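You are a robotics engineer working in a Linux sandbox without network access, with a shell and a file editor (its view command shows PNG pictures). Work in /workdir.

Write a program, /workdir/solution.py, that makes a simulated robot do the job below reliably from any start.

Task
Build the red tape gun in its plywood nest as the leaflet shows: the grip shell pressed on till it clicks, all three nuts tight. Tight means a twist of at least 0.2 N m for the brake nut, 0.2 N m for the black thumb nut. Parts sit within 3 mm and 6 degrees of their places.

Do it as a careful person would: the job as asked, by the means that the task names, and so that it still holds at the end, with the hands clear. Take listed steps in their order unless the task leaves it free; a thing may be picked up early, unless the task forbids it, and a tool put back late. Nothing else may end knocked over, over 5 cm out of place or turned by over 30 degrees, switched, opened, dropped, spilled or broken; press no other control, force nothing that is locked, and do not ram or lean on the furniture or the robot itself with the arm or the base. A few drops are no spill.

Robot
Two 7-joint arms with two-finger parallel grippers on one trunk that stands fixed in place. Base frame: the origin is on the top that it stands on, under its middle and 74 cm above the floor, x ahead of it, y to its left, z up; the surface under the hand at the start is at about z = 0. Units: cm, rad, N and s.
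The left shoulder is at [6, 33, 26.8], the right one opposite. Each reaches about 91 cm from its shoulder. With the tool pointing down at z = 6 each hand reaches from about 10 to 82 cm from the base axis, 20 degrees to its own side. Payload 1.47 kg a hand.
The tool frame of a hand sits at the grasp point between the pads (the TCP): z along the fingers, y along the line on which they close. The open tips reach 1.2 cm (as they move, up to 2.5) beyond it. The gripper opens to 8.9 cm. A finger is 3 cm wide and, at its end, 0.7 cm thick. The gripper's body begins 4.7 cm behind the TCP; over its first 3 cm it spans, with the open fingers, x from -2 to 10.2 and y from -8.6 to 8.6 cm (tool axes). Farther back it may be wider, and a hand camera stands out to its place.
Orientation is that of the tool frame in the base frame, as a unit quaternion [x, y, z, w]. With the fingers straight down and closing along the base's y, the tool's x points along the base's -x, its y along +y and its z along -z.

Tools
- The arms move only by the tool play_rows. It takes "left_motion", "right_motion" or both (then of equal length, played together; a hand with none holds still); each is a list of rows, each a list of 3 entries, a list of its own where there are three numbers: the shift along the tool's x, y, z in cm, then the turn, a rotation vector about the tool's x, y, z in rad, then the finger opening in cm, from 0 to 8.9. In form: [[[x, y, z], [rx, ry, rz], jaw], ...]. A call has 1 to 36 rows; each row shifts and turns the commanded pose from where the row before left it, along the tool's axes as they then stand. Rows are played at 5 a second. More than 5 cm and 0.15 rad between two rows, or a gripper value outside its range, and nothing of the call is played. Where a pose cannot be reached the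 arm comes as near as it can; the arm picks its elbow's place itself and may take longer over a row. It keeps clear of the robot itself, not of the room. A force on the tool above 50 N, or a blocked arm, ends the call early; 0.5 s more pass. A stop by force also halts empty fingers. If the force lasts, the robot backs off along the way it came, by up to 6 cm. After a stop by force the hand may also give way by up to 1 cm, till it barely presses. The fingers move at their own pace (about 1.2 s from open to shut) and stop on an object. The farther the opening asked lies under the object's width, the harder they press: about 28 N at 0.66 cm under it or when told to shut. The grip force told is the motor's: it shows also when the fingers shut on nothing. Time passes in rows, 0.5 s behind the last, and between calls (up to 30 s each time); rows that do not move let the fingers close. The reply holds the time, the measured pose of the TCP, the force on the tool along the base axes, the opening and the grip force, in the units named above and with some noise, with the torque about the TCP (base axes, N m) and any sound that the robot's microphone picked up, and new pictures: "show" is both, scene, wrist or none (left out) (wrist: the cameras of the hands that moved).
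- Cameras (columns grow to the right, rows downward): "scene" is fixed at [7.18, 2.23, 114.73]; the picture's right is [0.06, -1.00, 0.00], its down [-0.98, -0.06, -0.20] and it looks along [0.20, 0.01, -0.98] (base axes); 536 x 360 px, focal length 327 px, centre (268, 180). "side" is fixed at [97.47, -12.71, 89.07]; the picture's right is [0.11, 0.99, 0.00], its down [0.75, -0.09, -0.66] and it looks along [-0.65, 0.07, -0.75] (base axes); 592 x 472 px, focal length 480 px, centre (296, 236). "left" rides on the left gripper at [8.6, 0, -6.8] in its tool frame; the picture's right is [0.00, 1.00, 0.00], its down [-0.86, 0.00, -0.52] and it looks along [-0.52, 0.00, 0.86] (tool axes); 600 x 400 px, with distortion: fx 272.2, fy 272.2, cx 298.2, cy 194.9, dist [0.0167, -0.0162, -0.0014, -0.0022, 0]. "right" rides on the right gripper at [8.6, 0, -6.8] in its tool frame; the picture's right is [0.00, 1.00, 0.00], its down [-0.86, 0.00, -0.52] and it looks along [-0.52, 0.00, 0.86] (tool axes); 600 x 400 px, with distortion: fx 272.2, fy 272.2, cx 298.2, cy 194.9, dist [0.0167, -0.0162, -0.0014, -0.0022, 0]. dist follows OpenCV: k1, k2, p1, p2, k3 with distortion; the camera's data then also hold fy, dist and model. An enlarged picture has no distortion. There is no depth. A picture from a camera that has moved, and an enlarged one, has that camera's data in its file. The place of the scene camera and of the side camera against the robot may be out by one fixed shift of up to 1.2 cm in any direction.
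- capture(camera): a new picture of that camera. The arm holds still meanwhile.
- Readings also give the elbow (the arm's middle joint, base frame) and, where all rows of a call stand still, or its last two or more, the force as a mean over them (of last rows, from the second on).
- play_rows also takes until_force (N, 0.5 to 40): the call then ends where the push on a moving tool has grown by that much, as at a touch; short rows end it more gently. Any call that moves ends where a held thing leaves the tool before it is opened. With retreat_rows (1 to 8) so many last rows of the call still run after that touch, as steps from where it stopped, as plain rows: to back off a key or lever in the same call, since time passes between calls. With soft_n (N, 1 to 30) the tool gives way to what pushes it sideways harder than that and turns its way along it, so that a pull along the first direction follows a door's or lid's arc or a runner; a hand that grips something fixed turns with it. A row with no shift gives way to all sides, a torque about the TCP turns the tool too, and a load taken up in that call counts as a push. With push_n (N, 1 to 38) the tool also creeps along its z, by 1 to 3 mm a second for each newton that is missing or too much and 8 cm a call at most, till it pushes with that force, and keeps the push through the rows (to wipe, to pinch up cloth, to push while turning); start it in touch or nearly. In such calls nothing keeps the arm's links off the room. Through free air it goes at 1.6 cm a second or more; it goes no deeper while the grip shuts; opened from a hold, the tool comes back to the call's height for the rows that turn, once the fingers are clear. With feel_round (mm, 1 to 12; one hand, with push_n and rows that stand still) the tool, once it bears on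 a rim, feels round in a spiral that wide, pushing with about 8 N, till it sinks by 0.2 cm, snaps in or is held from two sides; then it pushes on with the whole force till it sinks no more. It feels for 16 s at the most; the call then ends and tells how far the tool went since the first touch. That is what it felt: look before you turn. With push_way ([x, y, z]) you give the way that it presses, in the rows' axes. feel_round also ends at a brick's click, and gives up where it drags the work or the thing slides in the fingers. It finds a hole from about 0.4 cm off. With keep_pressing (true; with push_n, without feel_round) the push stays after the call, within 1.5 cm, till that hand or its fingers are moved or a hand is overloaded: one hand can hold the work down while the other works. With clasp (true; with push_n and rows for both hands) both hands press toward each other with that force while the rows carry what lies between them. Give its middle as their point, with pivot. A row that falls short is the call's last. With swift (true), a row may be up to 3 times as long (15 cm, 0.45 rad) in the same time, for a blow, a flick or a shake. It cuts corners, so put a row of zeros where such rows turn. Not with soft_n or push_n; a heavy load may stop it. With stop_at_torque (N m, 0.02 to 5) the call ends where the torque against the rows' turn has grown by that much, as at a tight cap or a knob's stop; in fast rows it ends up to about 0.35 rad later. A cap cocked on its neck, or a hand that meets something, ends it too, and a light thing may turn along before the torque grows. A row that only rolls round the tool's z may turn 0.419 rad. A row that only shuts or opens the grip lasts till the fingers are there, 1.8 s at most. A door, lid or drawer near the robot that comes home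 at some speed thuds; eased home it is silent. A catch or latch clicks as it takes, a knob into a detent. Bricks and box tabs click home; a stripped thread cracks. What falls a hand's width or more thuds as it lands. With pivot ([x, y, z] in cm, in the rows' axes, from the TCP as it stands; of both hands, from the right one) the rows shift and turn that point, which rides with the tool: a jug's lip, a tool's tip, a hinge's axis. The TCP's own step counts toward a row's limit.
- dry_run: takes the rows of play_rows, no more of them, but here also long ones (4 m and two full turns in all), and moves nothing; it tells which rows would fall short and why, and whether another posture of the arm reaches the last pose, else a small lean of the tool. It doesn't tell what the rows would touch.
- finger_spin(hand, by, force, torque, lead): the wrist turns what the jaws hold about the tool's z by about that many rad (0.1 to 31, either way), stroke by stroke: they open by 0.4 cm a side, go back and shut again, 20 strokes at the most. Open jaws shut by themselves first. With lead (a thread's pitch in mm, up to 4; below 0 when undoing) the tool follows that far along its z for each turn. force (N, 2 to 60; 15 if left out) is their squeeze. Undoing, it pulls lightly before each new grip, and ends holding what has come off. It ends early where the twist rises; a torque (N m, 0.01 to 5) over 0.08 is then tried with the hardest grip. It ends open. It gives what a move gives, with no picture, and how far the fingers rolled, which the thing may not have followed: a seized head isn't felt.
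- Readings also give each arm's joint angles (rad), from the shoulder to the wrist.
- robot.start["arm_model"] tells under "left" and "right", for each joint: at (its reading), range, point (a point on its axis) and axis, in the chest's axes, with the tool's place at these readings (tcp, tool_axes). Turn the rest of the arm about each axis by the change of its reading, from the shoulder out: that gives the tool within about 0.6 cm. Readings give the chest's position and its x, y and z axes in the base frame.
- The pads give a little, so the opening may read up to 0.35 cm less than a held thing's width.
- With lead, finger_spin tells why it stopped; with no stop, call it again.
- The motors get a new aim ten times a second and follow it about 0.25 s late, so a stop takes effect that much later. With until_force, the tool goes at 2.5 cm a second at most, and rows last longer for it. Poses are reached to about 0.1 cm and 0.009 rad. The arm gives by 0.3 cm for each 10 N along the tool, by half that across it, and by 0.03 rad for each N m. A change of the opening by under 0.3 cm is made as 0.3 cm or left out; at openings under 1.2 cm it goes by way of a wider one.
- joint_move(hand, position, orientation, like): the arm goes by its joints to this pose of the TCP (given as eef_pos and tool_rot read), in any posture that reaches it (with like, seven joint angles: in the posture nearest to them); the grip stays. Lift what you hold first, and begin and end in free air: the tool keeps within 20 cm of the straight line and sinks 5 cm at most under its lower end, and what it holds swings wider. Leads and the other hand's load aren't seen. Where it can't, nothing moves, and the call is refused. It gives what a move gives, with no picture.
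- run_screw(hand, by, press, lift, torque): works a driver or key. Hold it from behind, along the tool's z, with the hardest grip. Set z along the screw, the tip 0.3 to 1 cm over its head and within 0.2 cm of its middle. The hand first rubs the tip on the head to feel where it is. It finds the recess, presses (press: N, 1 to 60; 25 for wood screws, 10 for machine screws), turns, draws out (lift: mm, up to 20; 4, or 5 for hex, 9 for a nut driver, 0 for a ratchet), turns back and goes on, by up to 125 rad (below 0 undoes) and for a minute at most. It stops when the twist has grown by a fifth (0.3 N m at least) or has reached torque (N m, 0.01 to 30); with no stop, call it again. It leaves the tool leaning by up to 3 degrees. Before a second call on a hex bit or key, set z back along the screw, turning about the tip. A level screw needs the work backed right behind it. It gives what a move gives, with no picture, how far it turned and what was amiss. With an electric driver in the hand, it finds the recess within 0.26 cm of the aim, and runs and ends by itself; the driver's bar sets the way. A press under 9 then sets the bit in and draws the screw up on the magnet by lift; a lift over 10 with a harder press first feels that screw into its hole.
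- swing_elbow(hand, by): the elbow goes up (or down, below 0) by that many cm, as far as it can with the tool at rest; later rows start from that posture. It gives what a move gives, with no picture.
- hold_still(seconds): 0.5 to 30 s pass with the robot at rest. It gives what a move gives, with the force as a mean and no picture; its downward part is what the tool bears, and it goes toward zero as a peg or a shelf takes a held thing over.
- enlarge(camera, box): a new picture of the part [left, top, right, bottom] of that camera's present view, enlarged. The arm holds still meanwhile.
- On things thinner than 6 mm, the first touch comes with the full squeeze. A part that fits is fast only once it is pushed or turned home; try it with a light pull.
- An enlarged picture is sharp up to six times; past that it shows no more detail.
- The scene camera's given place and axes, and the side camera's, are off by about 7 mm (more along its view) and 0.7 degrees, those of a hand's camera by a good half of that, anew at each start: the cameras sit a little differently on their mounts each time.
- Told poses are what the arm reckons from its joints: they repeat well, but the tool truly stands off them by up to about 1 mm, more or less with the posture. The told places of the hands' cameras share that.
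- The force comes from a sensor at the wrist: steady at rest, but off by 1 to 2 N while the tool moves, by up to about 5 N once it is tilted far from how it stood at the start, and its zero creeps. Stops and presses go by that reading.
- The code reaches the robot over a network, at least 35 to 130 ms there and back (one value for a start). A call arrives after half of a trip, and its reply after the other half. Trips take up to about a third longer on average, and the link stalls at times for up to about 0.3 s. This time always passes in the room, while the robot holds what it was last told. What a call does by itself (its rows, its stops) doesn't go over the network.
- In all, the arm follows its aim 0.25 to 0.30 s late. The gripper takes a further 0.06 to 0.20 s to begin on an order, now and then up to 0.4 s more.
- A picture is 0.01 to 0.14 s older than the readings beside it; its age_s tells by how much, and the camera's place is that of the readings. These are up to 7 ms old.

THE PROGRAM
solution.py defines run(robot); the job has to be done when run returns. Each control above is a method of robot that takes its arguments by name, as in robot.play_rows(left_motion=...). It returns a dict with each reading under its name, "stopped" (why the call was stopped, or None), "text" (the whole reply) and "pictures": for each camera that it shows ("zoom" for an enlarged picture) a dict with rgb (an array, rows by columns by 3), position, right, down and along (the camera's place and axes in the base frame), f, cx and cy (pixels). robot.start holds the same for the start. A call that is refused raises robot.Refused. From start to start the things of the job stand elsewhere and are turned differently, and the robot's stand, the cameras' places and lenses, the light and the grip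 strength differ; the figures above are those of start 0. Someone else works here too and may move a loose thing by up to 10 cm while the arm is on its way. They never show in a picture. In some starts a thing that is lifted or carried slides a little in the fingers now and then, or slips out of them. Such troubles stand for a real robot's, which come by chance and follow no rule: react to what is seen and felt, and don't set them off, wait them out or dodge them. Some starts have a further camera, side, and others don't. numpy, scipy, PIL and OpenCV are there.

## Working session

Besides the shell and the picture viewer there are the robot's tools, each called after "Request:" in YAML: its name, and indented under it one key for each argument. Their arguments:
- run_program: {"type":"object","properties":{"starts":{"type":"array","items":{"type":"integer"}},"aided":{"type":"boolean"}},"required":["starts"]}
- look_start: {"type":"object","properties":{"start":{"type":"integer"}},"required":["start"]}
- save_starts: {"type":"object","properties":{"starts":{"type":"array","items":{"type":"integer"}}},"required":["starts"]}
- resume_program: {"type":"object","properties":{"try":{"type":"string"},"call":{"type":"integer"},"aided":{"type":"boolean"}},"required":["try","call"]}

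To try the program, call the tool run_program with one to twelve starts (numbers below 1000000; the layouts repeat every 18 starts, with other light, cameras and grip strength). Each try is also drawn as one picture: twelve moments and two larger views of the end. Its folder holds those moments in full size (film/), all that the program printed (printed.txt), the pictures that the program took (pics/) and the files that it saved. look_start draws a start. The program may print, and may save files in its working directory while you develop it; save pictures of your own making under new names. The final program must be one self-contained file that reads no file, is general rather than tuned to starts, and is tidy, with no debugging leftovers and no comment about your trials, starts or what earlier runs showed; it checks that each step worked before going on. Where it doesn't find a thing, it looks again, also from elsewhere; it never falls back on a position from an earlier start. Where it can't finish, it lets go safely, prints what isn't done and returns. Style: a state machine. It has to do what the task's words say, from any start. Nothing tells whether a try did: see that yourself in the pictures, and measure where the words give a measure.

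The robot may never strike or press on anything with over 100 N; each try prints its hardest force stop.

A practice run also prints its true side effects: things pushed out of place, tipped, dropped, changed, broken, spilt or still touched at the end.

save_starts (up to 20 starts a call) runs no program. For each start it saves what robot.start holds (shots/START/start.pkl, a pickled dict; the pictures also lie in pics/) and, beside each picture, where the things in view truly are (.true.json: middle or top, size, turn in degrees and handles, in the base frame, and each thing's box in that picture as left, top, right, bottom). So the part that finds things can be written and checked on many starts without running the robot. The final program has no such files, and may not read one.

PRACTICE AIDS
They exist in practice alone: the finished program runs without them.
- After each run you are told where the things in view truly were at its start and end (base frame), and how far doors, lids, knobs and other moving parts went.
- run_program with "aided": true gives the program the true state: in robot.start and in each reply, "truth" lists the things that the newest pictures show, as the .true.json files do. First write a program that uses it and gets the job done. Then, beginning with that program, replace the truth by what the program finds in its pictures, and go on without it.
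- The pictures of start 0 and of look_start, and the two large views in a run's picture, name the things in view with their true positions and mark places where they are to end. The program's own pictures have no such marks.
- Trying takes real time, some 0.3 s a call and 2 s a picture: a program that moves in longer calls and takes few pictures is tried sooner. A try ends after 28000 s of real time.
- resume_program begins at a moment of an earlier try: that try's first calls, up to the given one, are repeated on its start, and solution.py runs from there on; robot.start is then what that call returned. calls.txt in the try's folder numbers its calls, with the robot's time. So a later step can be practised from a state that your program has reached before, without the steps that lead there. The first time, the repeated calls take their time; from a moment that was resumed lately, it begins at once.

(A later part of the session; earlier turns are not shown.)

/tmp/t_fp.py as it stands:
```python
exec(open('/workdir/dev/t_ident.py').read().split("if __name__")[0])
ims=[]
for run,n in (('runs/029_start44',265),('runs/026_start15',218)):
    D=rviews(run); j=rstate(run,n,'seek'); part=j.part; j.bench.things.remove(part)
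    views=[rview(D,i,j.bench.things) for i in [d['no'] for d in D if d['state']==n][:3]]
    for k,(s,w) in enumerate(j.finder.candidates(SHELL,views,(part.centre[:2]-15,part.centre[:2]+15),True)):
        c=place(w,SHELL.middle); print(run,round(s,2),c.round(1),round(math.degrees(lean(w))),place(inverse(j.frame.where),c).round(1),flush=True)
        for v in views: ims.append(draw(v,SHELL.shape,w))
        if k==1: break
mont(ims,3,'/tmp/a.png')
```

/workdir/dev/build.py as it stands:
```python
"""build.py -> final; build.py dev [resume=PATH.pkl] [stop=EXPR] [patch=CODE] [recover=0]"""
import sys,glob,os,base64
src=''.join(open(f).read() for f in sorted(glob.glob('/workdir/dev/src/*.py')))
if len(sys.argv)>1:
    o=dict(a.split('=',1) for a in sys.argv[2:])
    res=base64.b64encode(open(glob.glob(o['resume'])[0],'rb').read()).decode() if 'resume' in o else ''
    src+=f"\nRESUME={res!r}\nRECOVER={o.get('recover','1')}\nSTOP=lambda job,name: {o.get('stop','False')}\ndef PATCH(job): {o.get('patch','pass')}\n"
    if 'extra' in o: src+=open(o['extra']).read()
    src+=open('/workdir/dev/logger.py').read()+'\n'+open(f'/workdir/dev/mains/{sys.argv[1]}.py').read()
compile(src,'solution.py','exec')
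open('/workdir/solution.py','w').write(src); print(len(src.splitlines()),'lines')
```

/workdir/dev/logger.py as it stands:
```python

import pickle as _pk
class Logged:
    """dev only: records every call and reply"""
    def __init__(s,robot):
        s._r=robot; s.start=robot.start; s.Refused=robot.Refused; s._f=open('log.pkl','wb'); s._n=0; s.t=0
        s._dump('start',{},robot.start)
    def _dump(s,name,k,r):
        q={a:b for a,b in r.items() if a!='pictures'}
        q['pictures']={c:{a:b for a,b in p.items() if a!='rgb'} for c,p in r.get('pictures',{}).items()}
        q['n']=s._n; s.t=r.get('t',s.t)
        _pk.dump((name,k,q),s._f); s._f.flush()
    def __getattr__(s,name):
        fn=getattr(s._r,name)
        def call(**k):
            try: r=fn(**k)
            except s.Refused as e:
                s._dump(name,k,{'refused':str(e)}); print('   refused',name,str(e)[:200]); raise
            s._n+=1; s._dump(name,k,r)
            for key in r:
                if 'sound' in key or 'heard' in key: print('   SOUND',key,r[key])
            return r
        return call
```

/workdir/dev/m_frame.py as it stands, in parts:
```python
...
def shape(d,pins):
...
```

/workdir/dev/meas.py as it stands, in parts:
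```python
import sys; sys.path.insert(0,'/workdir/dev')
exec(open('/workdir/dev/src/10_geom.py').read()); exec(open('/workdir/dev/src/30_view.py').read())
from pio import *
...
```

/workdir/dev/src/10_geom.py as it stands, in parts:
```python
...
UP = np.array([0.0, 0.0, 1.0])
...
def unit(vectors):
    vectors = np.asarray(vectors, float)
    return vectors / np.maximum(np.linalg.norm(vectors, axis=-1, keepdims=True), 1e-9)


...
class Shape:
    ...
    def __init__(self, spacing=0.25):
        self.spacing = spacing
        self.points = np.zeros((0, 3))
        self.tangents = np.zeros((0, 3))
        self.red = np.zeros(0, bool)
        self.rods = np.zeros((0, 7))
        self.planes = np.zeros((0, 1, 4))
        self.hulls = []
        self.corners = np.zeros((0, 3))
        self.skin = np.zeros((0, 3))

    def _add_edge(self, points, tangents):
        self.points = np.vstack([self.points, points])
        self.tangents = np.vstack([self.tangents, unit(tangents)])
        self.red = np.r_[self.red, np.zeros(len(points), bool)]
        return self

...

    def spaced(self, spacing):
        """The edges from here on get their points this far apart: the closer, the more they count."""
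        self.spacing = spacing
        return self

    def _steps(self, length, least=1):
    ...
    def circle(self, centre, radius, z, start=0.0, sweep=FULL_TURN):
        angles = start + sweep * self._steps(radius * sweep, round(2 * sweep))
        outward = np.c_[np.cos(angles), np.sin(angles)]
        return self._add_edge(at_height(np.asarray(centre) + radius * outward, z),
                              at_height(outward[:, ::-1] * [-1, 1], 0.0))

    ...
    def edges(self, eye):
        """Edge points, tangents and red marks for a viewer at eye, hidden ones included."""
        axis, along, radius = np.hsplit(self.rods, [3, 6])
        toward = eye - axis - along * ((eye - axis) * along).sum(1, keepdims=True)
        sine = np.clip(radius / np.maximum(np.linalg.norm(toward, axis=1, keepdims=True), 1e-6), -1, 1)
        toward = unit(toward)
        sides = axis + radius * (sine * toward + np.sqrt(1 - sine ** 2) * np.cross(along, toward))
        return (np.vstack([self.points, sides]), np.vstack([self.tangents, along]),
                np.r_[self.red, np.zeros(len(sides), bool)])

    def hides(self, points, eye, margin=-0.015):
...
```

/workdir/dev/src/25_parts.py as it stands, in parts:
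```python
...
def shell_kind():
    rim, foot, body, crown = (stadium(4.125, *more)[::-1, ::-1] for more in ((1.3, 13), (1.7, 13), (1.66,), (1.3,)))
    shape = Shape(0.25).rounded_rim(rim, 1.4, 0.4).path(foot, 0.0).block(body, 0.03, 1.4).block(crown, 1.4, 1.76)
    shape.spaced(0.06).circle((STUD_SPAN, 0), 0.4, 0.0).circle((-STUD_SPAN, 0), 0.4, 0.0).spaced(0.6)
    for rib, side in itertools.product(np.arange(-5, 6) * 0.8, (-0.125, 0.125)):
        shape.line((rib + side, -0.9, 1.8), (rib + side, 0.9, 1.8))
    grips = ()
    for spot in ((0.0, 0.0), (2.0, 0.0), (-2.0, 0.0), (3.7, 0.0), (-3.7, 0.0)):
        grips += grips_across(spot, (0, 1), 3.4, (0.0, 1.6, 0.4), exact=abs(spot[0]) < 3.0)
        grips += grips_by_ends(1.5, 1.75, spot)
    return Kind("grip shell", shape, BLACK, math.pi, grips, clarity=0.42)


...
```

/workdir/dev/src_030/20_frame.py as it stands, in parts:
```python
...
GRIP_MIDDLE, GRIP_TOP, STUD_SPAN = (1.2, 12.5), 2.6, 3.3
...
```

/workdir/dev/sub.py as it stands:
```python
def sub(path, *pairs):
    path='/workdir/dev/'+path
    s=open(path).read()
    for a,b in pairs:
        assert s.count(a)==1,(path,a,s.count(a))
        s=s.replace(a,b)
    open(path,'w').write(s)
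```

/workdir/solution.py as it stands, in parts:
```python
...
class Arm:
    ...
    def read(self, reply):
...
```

View /tmp/a.png

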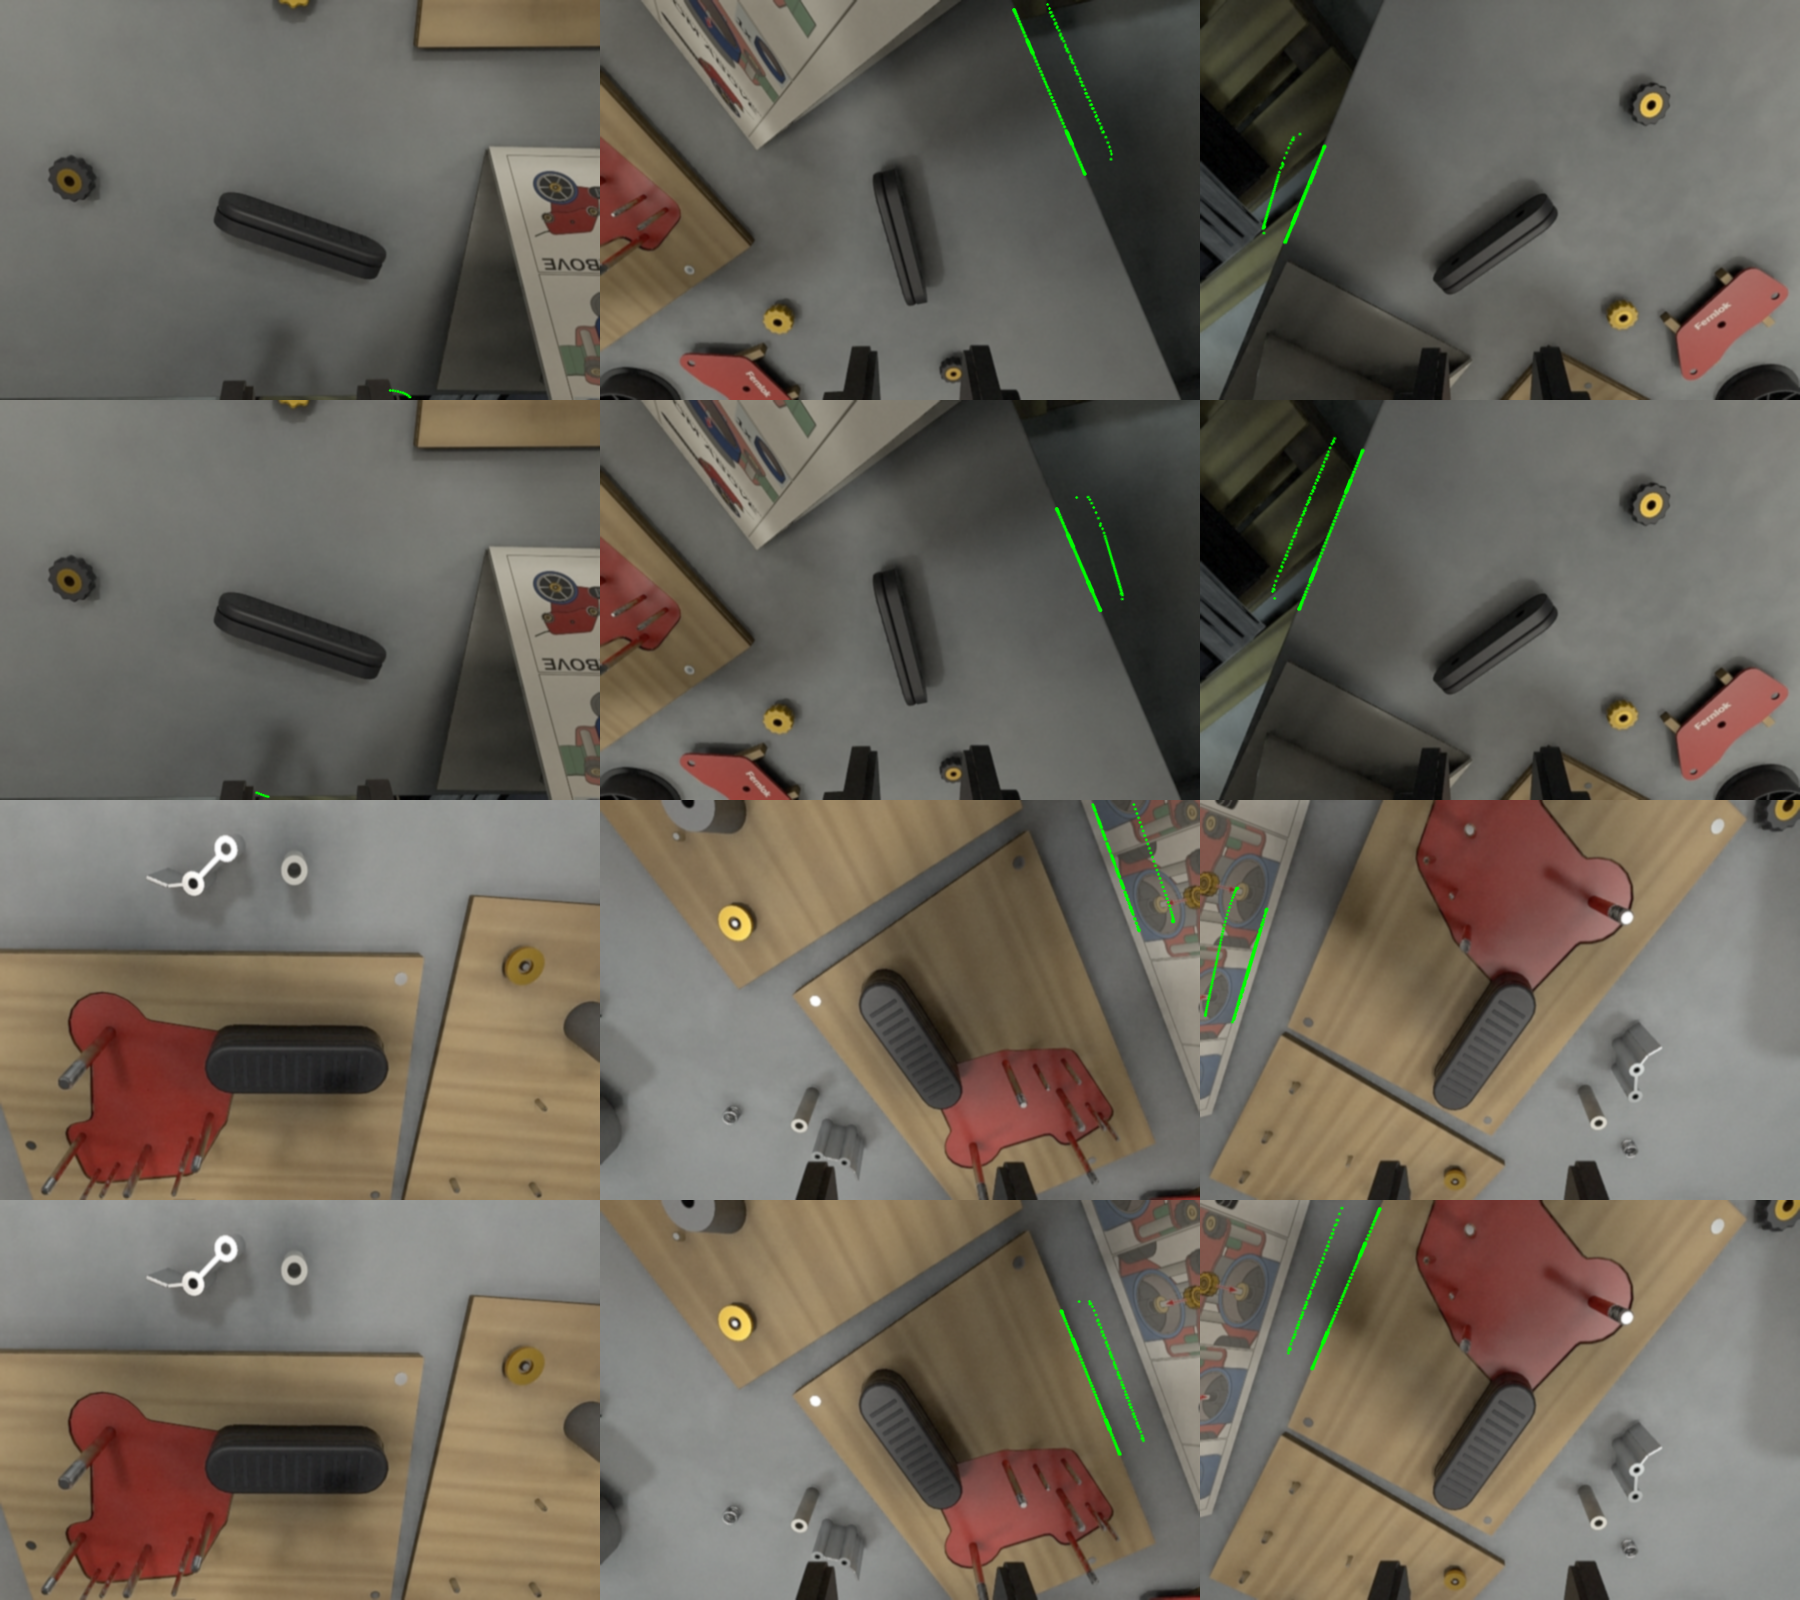

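```bash
cd /workdir/dev; PYTHONPATH=.:$PYTHONPATH python - <<'E'
from sub import sub
sub('src/10_geom.py',('''    def spaced(self, spacing):
        """The edges from here on get their points this far apart: the closer, the more they count."""
        self.spacing = spacing
        return self
''','''    def on_face(self, normal, spacing):
        """The edges from here on are marks on a face, which do not show at a glancing angle."""
        self.normal, self.spacing = normal, spacing
        return self
'''),
('''        self.spacing = spacing
        self.points = np.zeros((0, 3))
        self.tangents = np.zeros((0, 3))
''','''        self.spacing, self.normal = spacing, np.zeros(3)
        self.points = np.zeros((0, 3))
        self.tangents = np.zeros((0, 3))
        self.normals = np.zeros((0, 3))
'''),
('''        self.red = np.r_[self.red, np.zeros(len(points), bool)]
''','''        self.normals = np.vstack([self.normals, np.tile(self.normal, (len(points), 1))])
        self.red = np.r_[self.red, np.zeros(len(points), bool)]
'''),
('''        return (np.vstack([self.points, sides]), np.vstack([self.tangents, along]),
                np.r_[self.red, np.zeros(len(sides), bool)])
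''','''        facing = (unit(eye - self.points) * self.normals).sum(1) >= 0.3 * np.abs(self.normals).sum(1)
        return (np.vstack([self.points[facing], sides]), np.vstack([self.tangents[facing], along]),
                np.r_[self.red[facing], np.zeros(len(sides), bool)])
'''))
sub('src/25_parts.py',('''    shape.spaced(0.06).circle((STUD_SPAN, 0), 0.4, 0.0).circle((-STUD_SPAN, 0), 0.4, 0.0).spaced(0.6)
''','''    shape.on_face(-UP, 0.06).circle((STUD_SPAN, 0), 0.4, 0.0).circle((-STUD_SPAN, 0), 0.4, 0.0).on_face(UP, 0.6)
'''))
E
cd /workdir; (python /tmp/t_fp.py > /tmp/i0.txt 2>&1; python /tmp/t_ident_shell.py runs/025_start* runs/026_start0 > /tmp/i1.txt 2>&1 ) &  python /tmp/t_ident_shell.py runs/026_start1* runs/028_start* runs/029_start* runs/024_start13 > /tmp/i2.txt 2>&1; wait; cat /tmp/i0.txt /tmp/i1.txt /tmp/i2.txt | cut -c1-150 | sed 's/grip shell//; s/old [0-9.]* //; s/rel [0-9.]* //'
```

```text
runs/029_start44 0.57 [67.1 19.1  3.3] 78 [ 40.4 -13.4   3.3]
runs/029_start44 0.65 [52.  17.   1.7] 90 [ 25.3 -15.5   1.7]
runs/026_start15 0.63 [50.3 -8.1  2.9] 108 [18.9 14.6  2.9]
runs/026_start15 0.52 [50.5 -7.6  3.1] 98 [19.  15.2  3.1]
025_start10 v60 3  TRUE ([21.0, -54.7, 0.9], 0) new 0.71 ([21.0, -54.7, 0.9], 0) err 0.05 6s
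025_start10 v68 3  TRUE ([20.8, -55.7, 0.9], 0) new 0.70 ([20.8, -55.6, 0.9], 0) err 0.09 6s
025_start10 v71 3  none None new 0.44 ([23.1, -56.3, 0.9], 2)  5s
025_start10 v92 3  none None new 0.24 ([8.4, 42.9, 5.0], 51)  5s
025_start10 v95 3  none None new 0.19 ([10.2, 41.6, 5.0], 61)  5s
025_start2 v91 3  TRUE ([36.4, -2.8, 2.2], 179) new 0.59 ([36.4, -2.8, 2.2], 178) err 0.06 7s
025_start2 v100 3  TRUE ([58.4, -42.4, 0.9], 180) new 0.63 ([58.4, -42.4, 0.9], 179) err 0.05 6s
025_start2 v110 3  TRUE ([55.4, -37.5, 0.9], 0) new 0.65 ([55.4, -37.5, 1.0], 2) err 0.08 6s
025_start2 v118 3  TRUE ([34.6, -24.4, 1.7], 10) new 0.56 ([34.6, -24.3, 1.8], 15) err 0.15 6s
025_start4 v69 3  none None new 0.24 ([19.2, -10.8, 5.1], 57)  5s
025_start4 v72 3  TRUE ([36.9, -1.0, 4.9], 73) new 0.64 ([36.9, -1.1, 4.9], 73) err 0.08 6s
025_start5 v69 3  TRUE ([57.3, -57.1, 0.9], 0) new 0.72 ([57.3, -57.1, 0.9], 2) err 0.06 6s
026_start0 v42 3  TRUE ([34.8, -37.7, 0.9], 0) new 0.63 ([34.8, -37.6, 0.9], 0) err 0.06 6s
026_start0 v50 3  TRUE ([38.9, -5.2, 2.3], 180) new 0.60 ([38.9, -5.1, 2.3], 179) err 0.08 7s
026_start11 v66 3  none None new 0.68 ([53.5, -30.2, 0.9], 180)  7s
026_start11 v76 3  TRUE ([52.3, -35.1, 0.9], 0) new 0.71 ([52.4, -35.1, 0.9], 0) err 0.07 6s
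026_start11 v84 3  TRUE ([52.4, -21.2, 0.9], 0) new 0.66 ([52.4, -21.2, 1.0], 4) err 0.10 6s
026_start11 v92 3  TRUE ([48.9, -5.0, 0.9], 0) new 0.60 ([48.9, -5.0, 0.9], 0) err 0.03 7s
026_start12 v120 3  TRUE ([24.7, -16.9, 0.9], 0) new 0.65 ([24.6, -16.9, 0.9], 0) err 0.07 6s
026_start12 v128 3  TRUE ([24.0, -8.1, 1.7], 90) new 0.54 ([23.9, -8.1, 1.7], 90) err 0.08 6s
026_start15 v57 3  TRUE ([37.9, -32.9, 2.0], 13) new 0.66 ([38.0, -32.9, 2.0], 13) err 0.15 7s
026_start15 v65 3  TRUE ([32.7, -10.2, 3.7], 0) new 0.67 ([32.8, -10.2, 3.7], 2) err 0.08 7s
026_start15 v73 3  TRUE ([29.2, -10.5, 2.3], 0) new 0.63 ([29.3, -10.4, 2.3], 0) err 0.14 7s
028_start20 v60 3  TRUE ([21.5, 10.5, 0.9], 0) new 0.63 ([21.6, 10.5, 0.9], 0) err 0.06 6s
028_start22 v69 3  TRUE ([41.2, -40.2, 0.9], 180) new 0.58 ([41.1, -40.1, 0.9], 180) err 0.12 6s
028_start22 v78 3  TRUE ([54.8, -36.1, 0.9], 0) new 0.65 ([54.8, -36.0, 0.8], 0) err 0.12 6s
028_start23 v72 3  TRUE ([61.9, -48.5, 0.9], 0) new 0.60 ([62.0, -48.4, 0.9], 0) err 0.12 6s
028_start26 v54 3  TRUE ([24.7, 39.8, 3.0], 153) new 0.59 ([24.7, 39.7, 3.0], 153) err 0.07 7s
029_start18 v62 3  TRUE ([13.9, 8.4, 0.9], 0) new 0.63 ([14.0, 8.4, 1.0], 3) err 0.13 6s
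029_start28 v68 3  TRUE ([14.0, 7.6, 0.9], 0) new 0.50 ([14.0, 7.6, 0.9], 0) err 0.05 6s
029_start29 v54 3  TRUE ([56.5, -34.8, 0.9], 0) new 0.62 ([56.5, -34.9, 0.9], 0) err 0.09 6s
029_start44 v45 3  TRUE ([34.5, 4.1, 1.7], 90) new 0.69 ([34.5, 4.0, 1.7], 90) err 0.07 5s
029_start44 v54 3  TRUE ([53.6, 17.9, 1.7], 90) new 0.56 ([53.5, 17.9, 1.7], 90) err 0.09 5s
029_start44 v63 3  TRUE ([37.1, -0.6, 1.7], 90) new 0.67 ([37.0, -0.7, 1.7], 90) err 0.10 6s
029_start44 v72 3  TRUE ([52.0, 17.0, 1.7], 90) new 0.63 ([52.0, 17.0, 1.7], 90) err 0.04 6s
029_start44 v81 3  TRUE ([39.7, -0.7, 0.9], 0) new 0.74 ([39.7, -0.7, 1.0], 3) err 0.07 6s
029_start44 v89 3  TRUE ([47.0, 20.4, 0.9], 0) new 0.75 ([47.0, 20.4, 0.9], 0) err 0.05 6s
024_start13 v66 3  none None new 0.15 ([49.7, -27.4, 3.2], 95)  6s
024_start13 v69 3  none None new 0.35 ([57.3, -22.8, 5.1], 107)  5s
024_start13 v90 3  none None new 0.26 ([10.1, -45.3, 4.8], 128)  5s
```

```bash
cd /workdir; python dev/build.py dev "stop=name==\"give_up\"" && python -c "import ast;ast.parse(open('solution.py').read())"; rm -rf dev/src_031; cp -r dev/src dev/src_031; df -h /workdir | tail -1
```

```text
2482 lines
/dev/vda        252G  6.0G   76G   8% /
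```

Request:
run_program:
  starts: [30,31,33,35]
  aided: true

```text
start 30: the program ran to its end; ended at 185 s after 114 calls; force stops 0; side effects: none; picture: runs/031_start30/film.png
truly, at the start (base frame, cm): brake pad middle [27.5, 43.0, 2.0], turned -90.0 degrees; tape hub middle [31.7, -12.2, 2.0], turned -53.0 degrees; blue tape roll middle [20.8, -28.8, 2.4], turned 49.0 degrees; brake spring middle [22.9, 15.9, 0.6], turned -105.0 degrees; brass washer middle [27.5, 31.2, 2.0], turned -90.0 degrees; tape guide middle [21.7, 35.4, 2.5], turned 2.0 degrees; tape wiper middle [55.8, 47.3, 2.5], turned 92.0 degrees; rubber roller middle [37.2, 37.7, 3.5], turned 117.0 degrees; spacer sleeve middle [39.4, 31.3, 3.6], turned 151.0 degrees; spacer sleeve middle [36.7, 49.3, 2.6], turned -40.0 degrees; side plate middle [45.9, -17.8, 1.4], turned -115.0 degrees; brake nut middle [51.1, -38.7, 0.8], turned -26.0 degrees; black thumb nut middle [20.0, 5.3, 0.8], turned 180.0 degrees; black thumb nut middle [14.0, -1.1, 0.8], turned -125.0 degrees; grip shell middle [58.6, -26.6, 0.9], turned 48.0 degrees; tape gun leaflet middle [60.9, 12.7, 13.3], turned -89.0 degrees
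truly, at the end (base frame, cm): brake pad middle [27.5, 43.0, 2.0], turned -90.0 degrees; tape hub middle [31.7, -12.2, 2.0], turned -53.0 degrees; blue tape roll middle [20.8, -28.8, 2.4], turned 49.0 degrees; brake spring middle [22.9, 15.9, 0.6], turned -105.0 degrees; brass washer middle [27.5, 31.2, 2.0], turned -90.0 degrees; tape guide middle [21.7, 35.4, 2.5], turned 2.0 degrees; tape wiper middle [55.8, 47.3, 2.5], turned 92.0 degrees; rubber roller middle [37.2, 37.7, 3.5], turned 117.0 degrees; spacer sleeve middle [39.4, 31.3, 3.6], turned 151.0 degrees; spacer sleeve middle [36.7, 49.3, 2.6], turned -40.0 degrees; side plate middle [45.9, -17.8, 1.4], turned -115.0 degrees; brake nut middle [51.1, -38.7, 0.8], turned -26.0 degrees; black thumb nut middle [20.0, 5.3, 0.8], turned 180.0 degrees; black thumb nut middle [14.0, -1.1, 0.8], turned -125.0 degrees; grip shell middle [58.6, -26.6, 0.9], turned 48.0 degrees; brown bulb tray middle [34.0, -75.5, 4.0], turned -90.0 degrees
CRASH
 last: take_stock 42

start 31: the program ran to its end; ended at 232 s after 119 calls; force stops 0; side effects: none; picture: runs/031_start31/film.png
truly, at the start (base frame, cm): brake pad middle [26.7, 27.1, 2.0], turned -88.0 degrees; tape hub middle [14.0, -10.5, 2.0], turned 22.0 degrees; blue tape roll middle [11.7, -48.0, 2.4], turned 169.0 degrees; brake spring middle [23.2, -8.0, 0.6], turned 108.0 degrees; brass washer middle [27.0, 15.3, 2.0], turned -88.0 degrees; tape guide middle [55.2, 25.3, 2.5], turned 52.0 degrees; tape wiper middle [17.7, 9.0, 2.5], turned 27.0 degrees; rubber roller middle [45.9, 37.0, 2.5], turned 0.0 degrees; spacer sleeve middle [39.1, 42.0, 2.6], turned 83.0 degrees; spacer sleeve middle [32.6, 9.1, 1.5], turned -168.0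 degrees; side plate middle [46.3, -30.7, 1.4], turned -105.0 degrees; brake nut middle [63.0, -42.7, 0.8], turned 163.0 degrees; black thumb nut middle [56.3, -30.9, 0.8], turned 123.0 degrees; black thumb nut middle [34.3, -26.4, 0.8], turned 69.0 degrees; grip shell middle [37.8, -43.0, 0.9], turned -88.0 degrees; plate rest middle [46.6, -30.9, 0.6], turned -105.0 degrees
truly, at the end (base frame, cm): brake pad middle [26.7, 27.1, 2.0], turned -88.0 degrees; tape hub middle [14.0, -10.5, 2.0], turned 22.0 degrees; blue tape roll middle [11.7, -48.0, 2.4], turned 169.0 degrees; brake spring middle [23.2, -8.0, 0.6], turned 108.0 degrees; brass washer middle [27.0, 15.3, 2.0], turned -88.0 degrees; tape guide middle [55.2, 25.3, 2.5], turned 52.0 degrees; tape wiper middle [17.7, 9.0, 2.5], turned 27.0 degrees; rubber roller middle [45.9, 37.0, 2.5], turned 0.0 degrees; spacer sleeve middle [39.1, 42.0, 2.6], turned 83.0 degrees; spacer sleeve middle [32.6, 9.1, 1.5], turned -168.0 degrees; side plate middle [46.3, -30.7, 1.4], turned -105.0 degrees; brake nut middle [63.0, -42.7, 0.8], turned 163.0 degrees; black thumb nut middle [56.3, -30.9, 0.8], turned 123.0 degrees; black thumb nut middle [34.3, -26.4, 0.8], turned 69.0 degrees; grip shell middle [37.8, -43.0, 0.9], turned -88.0 degrees; plate rest middle [46.6, -30.9, 0.6], turned -105.0 degrees
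CRASH
 last: take_stock 49

start 33: the program ran to its end; ended at 197 s after 103 calls; force stops 0; side effects: none; picture: runs/031_start33/film.png
truly, at the start (base frame, cm): brake pad middle [27.5, 15.4, 2.0], turned -93.0 degrees; tape hub middle [35.0, -41.1, 2.0], turned -105.0 degrees; blue tape roll middle [11.2, -47.3, 2.4], turned 95.0 degrees; brass washer middle [26.8, 3.6, 2.0], turned -93.0 degrees; tape guide middle [21.2, -15.6, 2.5], turned -119.0 degrees; tape wiper middle [10.4, 7.8, 2.5], turned -95.0 degrees; rubber roller middle [30.6, 9.0, 3.5], turned 176.0 degrees; spacer sleeve middle [39.1, 16.6, 3.6], turned -118.0 degrees; spacer sleeve middle [21.6, -10.5, 2.6], turned -98.0 degrees; side plate middle [46.5, -44.5, 1.4], turned -87.0 degrees; brake nut middle [34.9, -59.7, 0.8], turned -77.0 degrees; black thumb nut middle [43.3, -54.7, 0.8], turned 18.0 degrees; black thumb nut middle [25.0, -33.4, 0.8], turned -126.0 degrees; grip shell middle [60.7, -52.2, 0.9], turned 38.0 degrees; tape gun leaflet middle [59.8, -10.4, 13.3], turned -88.0 degrees; plate rest middle [46.8, -44.6, 0.6], turned -87.0 degrees
truly, at the end (base frame, cm): brake pad middle [27.5, 15.4, 2.0], turned -93.0 degrees; tape hub middle [35.0, -41.1, 2.0], turned -105.0 degrees; blue tape roll middle [11.2, -47.3, 2.4], turned 95.0 degrees; brass washer middle [26.8, 3.6, 2.0], turned -93.0 degrees; tape guide middle [21.2, -15.6, 2.5], turned -119.0 degrees; tape wiper middle [10.4, 7.8, 2.5], turned -95.0 degrees; rubber roller middle [30.6, 9.0, 3.5], turned 176.0 degrees; spacer sleeve middle [39.1, 16.6, 3.6], turned -118.0 degrees; spacer sleeve middle [21.6, -10.5, 2.6], turned -98.0 degrees; side plate middle [46.5, -44.5, 1.4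], turned -87.0 degrees; brake nut middle [34.9, -59.7, 0.8], turned -77.0 degrees; black thumb nut middle [43.3, -54.7, 0.8], turned 18.0 degrees; black thumb nut middle [25.0, -33.4, 0.8], turned -126.0 degrees; grip shell middle [60.7, -52.2, 0.9], turned 38.0 degrees; peg board middle [35.4, 9.0, 1.2], turned -93.0 degrees
CRASH
 last: take_stock 43

start 35: the program ran to its end; ended at 177 s after 100 calls; force stops 0; side effects: none; picture: runs/031_start35/film.png
truly, at the start (base frame, cm): brake pad middle [27.5, 38.0, 2.0], turned -90.0 degrees; tape hub middle [31.9, -29.2, 2.0], turned -12.0 degrees; blue tape roll middle [16.7, 7.0, 2.4], turned 111.0 degrees; brake spring middle [20.8, 32.7, 0.6], turned 168.0 degrees; brass washer middle [27.5, 26.2, 2.0], turned -90.0 degrees; tape guide middle [26.6, 44.9, 2.5], turned -40.0 degrees; tape wiper middle [48.2, 18.1, 2.5], turned -99.0 degrees; rubber roller middle [48.6, 47.3, 2.5], turned -89.0 degrees; spacer sleeve middle [21.3, 43.8, 2.6], turned 26.0 degrees; spacer sleeve middle [39.6, 29.3, 3.6], turned 74.0 degrees; side plate middle [48.5, -22.9, 1.4], turned -126.0 degrees; brake nut middle [31.2, -21.0, 0.8], turned -90.0 degrees; black thumb nut middle [19.3, -25.5, 0.8], turned -42.0 degrees; black thumb nut middle [52.6, -35.0, 0.8], turned 159.0 degrees; grip shell middle [33.7, -40.8, 0.9], turned -156.0 degrees; tape gun frame middle [36.5, 4.1, 5.0], turned -90.0 degrees
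truly, at the end (base frame, cm): brake pad middle [27.5, 38.0, 2.0], turned -90.0 degrees; tape hub middle [31.9, -29.2, 2.0], turned -12.0 degrees; blue tape roll middle [16.7, 7.0, 2.4], turned 111.0 degrees; brake spring middle [20.8, 32.7, 0.6], turned 168.0 degrees; brass washer middle [27.5, 26.2, 2.0], turned -90.0 degrees; tape guide middle [26.6, 44.9, 2.5], turned -40.0 degrees; tape wiper middle [48.2, 18.1, 2.5], turned -99.0 degrees; rubber roller middle [48.6, 47.3, 2.5], turned -89.0 degrees; spacer sleeve middle [21.3, 43.8, 2.6], turned 26.0 degrees; spacer sleeve middle [39.6, 29.3, 3.6], turned 74.0 degrees; side plate middle [48.5, -22.9, 1.4], turned -126.0 degrees; brake nut middle [31.2, -21.0, 0.8], turned -90.0 degrees; black thumb nut middle [19.3, -25.5, 0.8], turned -42.0 degrees; black thumb nut middle [52.6, -35.0, 0.8], turned 159.0 degrees; grip shell middle [33.7, -40.8, 0.9], turned -156.0 degrees; brown bulb tray middle [34.0, -80.5, 4.0], turned -90.0 degrees
CRASH
 last: take_stock 42
```

```bash
cd /workdir; tail -20 runs/031_start30/out.txt | cut -c1-200; grep -n "search\|def wrap\|_search" dev/logger.py
```

```text
  File "solution.py", line 2460, in run
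    try: run2(robot)
         ~~~~^^^^^^^
  File "solution.py", line 2478, in run2
    try: state=state()
               ~~~~~^^
  File "solution.py", line 1897, in take_stock
    self.finder.take_stock()
    ~~~~~~~~~~~~~~~~~~~~~~^^
  File "solution.py", line 1769, in take_stock
    _, where = self.search(kind, views, self.area)
               ~~~~~~~~~~~^^^^^^^^^^^^^^^^^^^^^^^^
  File "solution.py", line 2448, in search
    t=time.process_time(); p=_search(s,kind,*a); print('   search',kind.name,None if p is None else (place(p,kind.middle).round(1),round(lean(p),2)),round(time.process_time()-t)); return p
                                                                                                     ~~~~~^^^^^^^^^^^^^^^
  File "solution.py", line 44, in place
    return np.asarray(points, float) @ a[:3, :3].T + a[:3, 3]
                                       ~^^^^^^^^
TypeError: tuple indices must be integers or slices, not tuple
CRASH
```

```bash
cd /workdir; grep -rn "_search" dev/*.py dev/mains dev/exp | cut -c1-160; f=$(grep -rl "p=_search" dev/*.py dev/mains | head -1); sed -i 's/p=_search(s,kind,\*a); print/sc,p=_search(s,kind,*a); print/; s/round(time.process_time()-t)); return p$/round(time.process_time()-t),round(sc,2)); return sc,p/' $f; grep -n "_search" $f | cut -c1-300; python dev/build.py dev "stop=name==\"give_up\""; rm -rf runs/031_*; tail -60 solution.py | cut -c1-200
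```

```text
dev/t_seed.py:3:src=open('/workdir/dev/src/37_search.py').read().replace("    level, seeds = total / weight, []\n","    level, seeds = total / weight, []; globa
dev/mains/dev.py:74:_search=Finder.search
dev/mains/dev.py:76:    t=time.process_time(); p=_search(s,kind,*a); print('   search',kind.name,None if p is None else (place(p,kind.middle).round(1),round(lea
74:_search=Finder.search
76:    t=time.process_time(); sc,p=_search(s,kind,*a); print('   search',kind.name,None if p is None else (place(p,kind.middle).round(1),round(lean(p),2)),round(time.process_time()-t),round(sc,2)); return sc,p
2482 lines
    r=_ap(j)
    if r==j.locate: p=j.pick; print(f'   pick {j.arm.hand} w={p.grip.width:.2f} tilt={p.tilt:.2f} aside={p.aside:.2f} overlap={p.overlap:.2f} tcp={p.tool[:3,3].round(1)} -> {j.after_grasp.__name__}')
    return r
Job.approach=approach
_fh=Arm.feel_for_hole
def fh(s,w):
    a=s.tool[:3,3].copy(); _fh(s,w); print('   FEEL moved',(s.tool[:3,3]-a).round(2),'in tool axes',((s.tool[:3,3]-a)@s.tool[:3,:3]).round(2),s._stop)
Arm.feel_for_hole=fh
_rd=Arm.read
def rd(s,reply):
    s._stop=(reply.get('stopped') or '')[:110]; _rd(s,reply)
    if 'fingers rolled' in reply: print('   spin',reply['fingers rolled'],s.tool[:3,3].round(2),s._stop)
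    elif NOW['state']=='snap' and s.force[2]>4: print('   press',s.tool[2,3],s.force)
    return reply
Arm.read=rd
QUIET=('find_frame','calibrate','take_stock','seek')
_follow=Arm.follow
def follow(s,wp,step=4.0,**o):
    r=_follow(s,wp,step,**o)
    if NOW['state'] in ('engage','lower','set_down','nudge') or r:
        print(f'   mv {s.hand[0]} to z={wp[-1][2,3]:.2f} err={(s.tool[:3,3]-wp[-1][:3,3]).round(2)} rot={(wp[-1][:3,:3]@rotation_between(wp[-1],s.tool)).round(3)} F={s.force} w={s.width} {"TOUCH" if r
    return r
Arm.follow=follow
_search=Finder.search
def search(s,kind,*a):
    t=time.process_time(); sc,p=_search(s,kind,*a); print('   search',kind.name,None if p is None else (place(p,kind.middle).round(1),round(lean(p),2)),round(time.process_time()-t),round(sc,2)); retur
Finder.search=search
_conf=Finder.confirm
def conf(s,kind,w):
    t=time.process_time(); r=_conf(s,kind,w); print('   confirm',kind.name,w.round(1),round(r[0],2),r[1] is not None and (place(r[1],kind.middle).round(1),r[1][2,:3].round(2)),f"v{NOW['view']-1} {time
Finder.confirm=conf
_cal=calibrate
def calibrate(views,frame,mount):
    m,w,sc=_cal(views,frame,mount); print('   calib',len(views),(inverse(CAMERA_MOUNT)@m)[:3,3].round(2),rotation_between(CAMERA_MOUNT,m).round(3),w[:3,3].round(2),round(heading(w),4),round(sc,2)); re
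def run(robot):
    import sys
    out=sys.stdout; sys.stdout=open('out.txt','w')
    try: run2(robot)
    except Exception: traceback.print_exc(file=sys.stdout); print('CRASH')
    sys.stdout.close(); sys.stdout=out
    print(''.join([l[:160].rstrip()+'\n' for l in open('out.txt') if l.startswith(('TROUBLE','CRASH','The tape','Not done','In doubt','SKIP'))][-10:]),'last:',NOW['state'],NOW['n'])
def run2(robot):
    robot=Logged(robot)
    if RESUME:
        u=U(io.BytesIO(base64.b64decode(RESUME))); u.robot=robot; job,name,robot._n=u.load(); state=getattr(job,name)
        r=robot.hold_still(seconds=0.5)
        PATCH(job)
        for a in job.bench.arms: a.read(r)
    else:
        job=Job(robot); state=job.start; PATCH(job)
    while state:
        name=state.__name__; NOW['state']=name; NOW['n']=robot._n
        with open(f'st_{robot._n:04d}_{name}.pkl','wb') as f: P(f).dump((job,name,robot._n))
        print(f'[{robot._n} t={robot.t} cpu={time.process_time():.0f}] {name} {job.step.kind.name if job.done<len(STEPS) else ""}',flush=True)
        if STOP(job,name): break
        try: state=state()
        except (Trouble,robot.Refused) as e:
            print('TROUBLE',job.step.kind.name if job.done<len(STEPS) else '',name,str(e)[:110])
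            if not RECOVER: break
            state=job.after_trouble(state,e)
```

Request:
run_program:
  starts: [30,31,33,35]
  aided: true

```text
start 30: the program ran to its end; ended at 2627 s after 1038 calls; force stops 0; side effects: none; picture: runs/032_start30/film.png
truly, at the start (base frame, cm): brake pad middle [27.5, 43.0, 2.0], turned -90.0 degrees; tape hub middle [31.7, -12.2, 2.0], turned -53.0 degrees; blue tape roll middle [20.8, -28.8, 2.4], turned 49.0 degrees; brake spring middle [22.9, 15.9, 0.6], turned -105.0 degrees; brass washer middle [27.5, 31.2, 2.0], turned -90.0 degrees; tape guide middle [21.7, 35.4, 2.5], turned 2.0 degrees; tape wiper middle [55.8, 47.3, 2.5], turned 92.0 degrees; rubber roller middle [37.2, 37.7, 3.5], turned 117.0 degrees; spacer sleeve middle [39.4, 31.3, 3.6], turned 151.0 degrees; spacer sleeve middle [36.7, 49.3, 2.6], turned -40.0 degrees; side plate middle [45.9, -17.8, 1.4], turned -115.0 degrees; brake nut middle [51.1, -38.7, 0.8], turned -26.0 degrees; black thumb nut middle [20.0, 5.3, 0.8], turned 180.0 degrees; black thumb nut middle [14.0, -1.1, 0.8], turned -125.0 degrees; grip shell middle [58.6, -26.6, 0.9], turned 48.0 degrees; tape gun leaflet middle [60.9, 12.7, 13.3], turned -89.0 degrees
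truly, at the end (base frame, cm): brake pad middle [31.5, 2.3, 1.4], turned -164.0 degrees; tape hub middle [31.5, 2.3, 3.6], turned -38.0 degrees; blue tape roll middle [31.5, 2.2, 4.2], turned -145.0 degrees; brake spring middle [31.5, 2.3, 6.2], turned -105.0 degrees; brass washer middle [31.6, 2.3, 7.0], turned -132.0 degrees; tape guide middle [41.2, 5.8, 3.7], turned -89.0 degrees; tape wiper middle [43.2, -1.6, 3.9], turned -90.0 degrees; rubber roller middle [40.8, 3.6, 3.7], turned 58.0 degrees; spacer sleeve middle [37.9, 8.5, 3.8], turned 121.0 degrees; spacer sleeve middle [39.8, -1.2, 3.8], turned -41.0 degrees; side plate middle [40.4, 3.7, 6.5], turned -89.0 degrees; brake nut middle [31.5, 2.3, 7.9], turned 24.0 degrees; black thumb nut middle [37.9, 8.5, 7.5], turned -175.0 degrees; black thumb nut middle [39.8, -1.2, 7.4], turned -115.0 degrees; grip shell middle [32.6, 14.8, 3.6], turned 90.0 degrees; brown bulb tray middle [34.0, -75.5, 4.0], turned -90.0 degrees
TROUBLE tape wiper carry the left arm was stopped on its way: stopped in row 34 (left hand): the held thing left the tool; the commande
TROUBLE tape wiper grasp the right arm was stopped on its way: stopped in row 6 (right hand): the held thing left the tool; the command
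TROUBLE tape guide set_down the left arm was stopped on its way: stopped in row 4 (left hand): the held thing left the tool; the commanded
The tape gun is built.
 last: report 1038

start 31: the program ran to its end; ended at 1965 s after 855 calls; force stops 0; side effects: none; picture: runs/032_start31/film.png
truly, at the start (base frame, cm): brake pad middle [26.7, 27.1, 2.0], turned -88.0 degrees; tape hub middle [14.0, -10.5, 2.0], turned 22.0 degrees; blue tape roll middle [11.7, -48.0, 2.4], turned 169.0 degrees; brake spring middle [23.2, -8.0, 0.6], turned 108.0 degrees; brass washer middle [27.0, 15.3, 2.0], turned -88.0 degrees; tape guide middle [55.2, 25.3, 2.5], turned 52.0 degrees; tape wiper middle [17.7, 9.0, 2.5], turned 27.0 degrees; rubber roller middle [45.9, 37.0, 2.5], turned 0.0 degrees; spacer sleeve middle [39.1, 42.0, 2.6], turned 83.0 degrees; spacer sleeve middle [32.6, 9.1, 1.5], turned -168.0 degrees; side plate middle [46.3, -30.7, 1.4], turned -105.0 degrees; brake nut middle [63.0, -42.7, 0.8], turned 163.0 degrees; black thumb nut middle [56.3, -30.9, 0.8], turned 123.0 degrees; black thumb nut middle [34.3, -26.4, 0.8], turned 69.0 degrees; grip shell middle [37.8, -43.0, 0.9], turned -88.0 degrees; plate rest middle [46.6, -30.9, 0.6], turned -105.0 degrees
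truly, at the end (base frame, cm): brake pad middle [31.4, -12.6, 1.4], turned -119.0 degrees; tape hub middle [31.5, -12.6, 3.6], turned 36.0 degrees; blue tape roll middle [31.5, -12.6, 4.2], turned -163.0 degrees; brake spring middle [31.3, -12.6, 6.2], turned 45.0 degrees; brass washer middle [31.4, -12.7, 7.0], turned -116.0 degrees; tape guide middle [41.1, -9.4, 3.7], turned -91.0 degrees; tape wiper middle [43.1, -16.8, 3.9], turned -91.0 degrees; rubber roller middle [40.7, -11.5, 3.7], turned -45.0 degrees; spacer sleeve middle [37.9, -6.5, 3.8], turned 38.0 degrees; spacer sleeve middle [39.5, -16.3, 3.8], turned 108.0 degrees; side plate middle [40.3, -11.4, 6.5], turned -90.0 degrees; brake nut middle [31.4, -12.7, 7.9], turned -161.0 degrees; black thumb nut middle [37.9, -6.5, 7.5], turned 140.0 degrees; black thumb nut middle [39.6, -16.3, 7.4], turned 65.0 degrees; grip shell middle [32.8, -0.2, 3.6], turned 89.0 degrees; short divider middle [28.0, -65.5, 3.9], turned -90.0 degrees
The tape gun is built.
 last: report 855

start 33: the program ran to its end; ended at 1808 s after 794 calls; force stops 0; side effects: none; picture: runs/032_start33/film.png
truly, at the start (base frame, cm): brake pad middle [27.5, 15.4, 2.0], turned -93.0 degrees; tape hub middle [35.0, -41.1, 2.0], turned -105.0 degrees; blue tape roll middle [11.2, -47.3, 2.4], turned 95.0 degrees; brass washer middle [26.8, 3.6, 2.0], turned -93.0 degrees; tape guide middle [21.2, -15.6, 2.5], turned -119.0 degrees; tape wiper middle [10.4, 7.8, 2.5], turned -95.0 degrees; rubber roller middle [30.6, 9.0, 3.5], turned 176.0 degrees; spacer sleeve middle [39.1, 16.6, 3.6], turned -118.0 degrees; spacer sleeve middle [21.6, -10.5, 2.6], turned -98.0 degrees; side plate middle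 [46.5, -44.5, 1.4], turned -87.0 degrees; brake nut middle [34.9, -59.7, 0.8], turned -77.0 degrees; black thumb nut middle [43.3, -54.7, 0.8], turned 18.0 degrees; black thumb nut middle [25.0, -33.4, 0.8], turned -126.0 degrees; grip shell middle [60.7, -52.2, 0.9], turned 38.0 degrees; tape gun leaflet middle [59.8, -10.4, 13.3], turned -88.0 degrees; plate rest middle [46.8, -44.6, 0.6], turned -87.0 degrees
truly, at the end (base frame, cm): brake pad middle [31.4, -22.6, 1.4], turned -139.0 degrees; tape hub middle [31.4, -22.7, 3.6], turned -77.0 degrees; blue tape roll middle [31.5, -22.7, 4.2], turned 147.0 degrees; brake spring middle [31.4, -22.7, 6.2], turned 105.0 degrees; brass washer middle [31.5, -22.7, 7.0], turned -137.0 degrees; tape guide middle [41.2, -19.2, 3.7], turned -90.0 degrees; tape wiper middle [43.1, -26.6, 3.9], turned -90.0 degrees; rubber roller middle [40.6, -21.4, 3.7], turned 132.0 degrees; spacer sleeve middle [39.7, -26.2, 3.8], turned -164.0 degrees; spacer sleeve middle [37.8, -16.4, 3.8], turned 143.0 degrees; side plate middle [40.4, -21.4, 6.5], turned -90.0 degrees; brake nut middle [31.5, -22.7, 7.9], turned -126.0 degrees; black thumb nut middle [39.7, -26.2, 7.4], turned 38.0 degrees; black thumb nut middle [37.8, -16.4, 7.5], turned -115.0 degrees; grip shell middle [32.6, -10.1, 3.6], turned 90.0 degrees; short divider middle [28.0, -75.5, 3.9], turned -90.0 degrees
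TROUBLE tape roll grasp the fingers met something on their way to the tape roll
The tape gun is built.
 last: report 794

start 35: the program ran to its end; ended at 3592 s after 1848 calls; force stops 0; side effects: none; picture: runs/032_start35/film.png
truly, at the start (base frame, cm): brake pad middle [27.5, 38.0, 2.0], turned -90.0 degrees; tape hub middle [31.9, -29.2, 2.0], turned -12.0 degrees; blue tape roll middle [16.7, 7.0, 2.4], turned 111.0 degrees; brake spring middle [20.8, 32.7, 0.6], turned 168.0 degrees; brass washer middle [27.5, 26.2, 2.0], turned -90.0 degrees; tape guide middle [26.6, 44.9, 2.5], turned -40.0 degrees; tape wiper middle [48.2, 18.1, 2.5], turned -99.0 degrees; rubber roller middle [48.6, 47.3, 2.5], turned -89.0 degrees; spacer sleeve middle [21.3, 43.8, 2.6], turned 26.0 degrees; spacer sleeve middle [39.6, 29.3, 3.6], turned 74.0 degrees; side plate middle [48.5, -22.9, 1.4], turned -126.0 degrees; brake nut middle [31.2, -21.0, 0.8], turned -90.0 degrees; black thumb nut middle [19.3, -25.5, 0.8], turned -42.0 degrees; black thumb nut middle [52.6, -35.0, 0.8], turned 159.0 degrees; grip shell middle [33.7, -40.8, 0.9], turned -156.0 degrees; tape gun frame middle [36.5, 4.1, 5.0], turned -90.0 degrees
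truly, at the end (base frame, cm): brake pad middle [31.6, -2.6, 1.4], turned -164.0 degrees; tape hub middle [31.5, -2.6, 3.6], turned 18.0 degrees; blue tape roll middle [31.6, -2.7, 4.2], turned 82.0 degrees; brake spring middle [29.7, -4.1, 2.5], turned 2.0 degrees; brass washer middle [27.5, 26.2, 2.0], turned -90.0 degrees; tape guide middle [41.3, 0.7, 3.7], turned -90.0 degrees; tape wiper middle [43.2, -6.7, 3.9], turned -91.0 degrees; rubber roller middle [40.8, -1.5, 3.7], turned -148.0 degrees; spacer sleeve middle [39.7, -6.3, 3.8], turned 41.0 degrees; spacer sleeve middle [38.0, 3.6, 3.8], turned 44.0 degrees; side plate middle [40.4, -1.3, 6.5], turned -90.0 degrees; brake nut middle [31.2, -21.0, 0.8], turned -90.0 degrees; black thumb nut middle [38.0, 3.5, 7.5], turned -54.0 degrees; black thumb nut middle [39.7, -6.3, 7.4], turned -176.0 degrees; grip shell middle [32.8, 9.8, 3.6], turned -90.0 degrees; tape gun leaflet middle [61.4, 8.0, 13.3], turned -90.0 degrees
TROUBLE brake spring grasp the brake spring is not between the fingers
TROUBLE brake spring seek the brake spring was not found again
TROUBLE brake spring seek the brake spring was not found again
TROUBLE brake spring drag no hand can take the brake spring
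TROUBLE brake spring seek the brake spring was not found again
 last: give_up 1848
```

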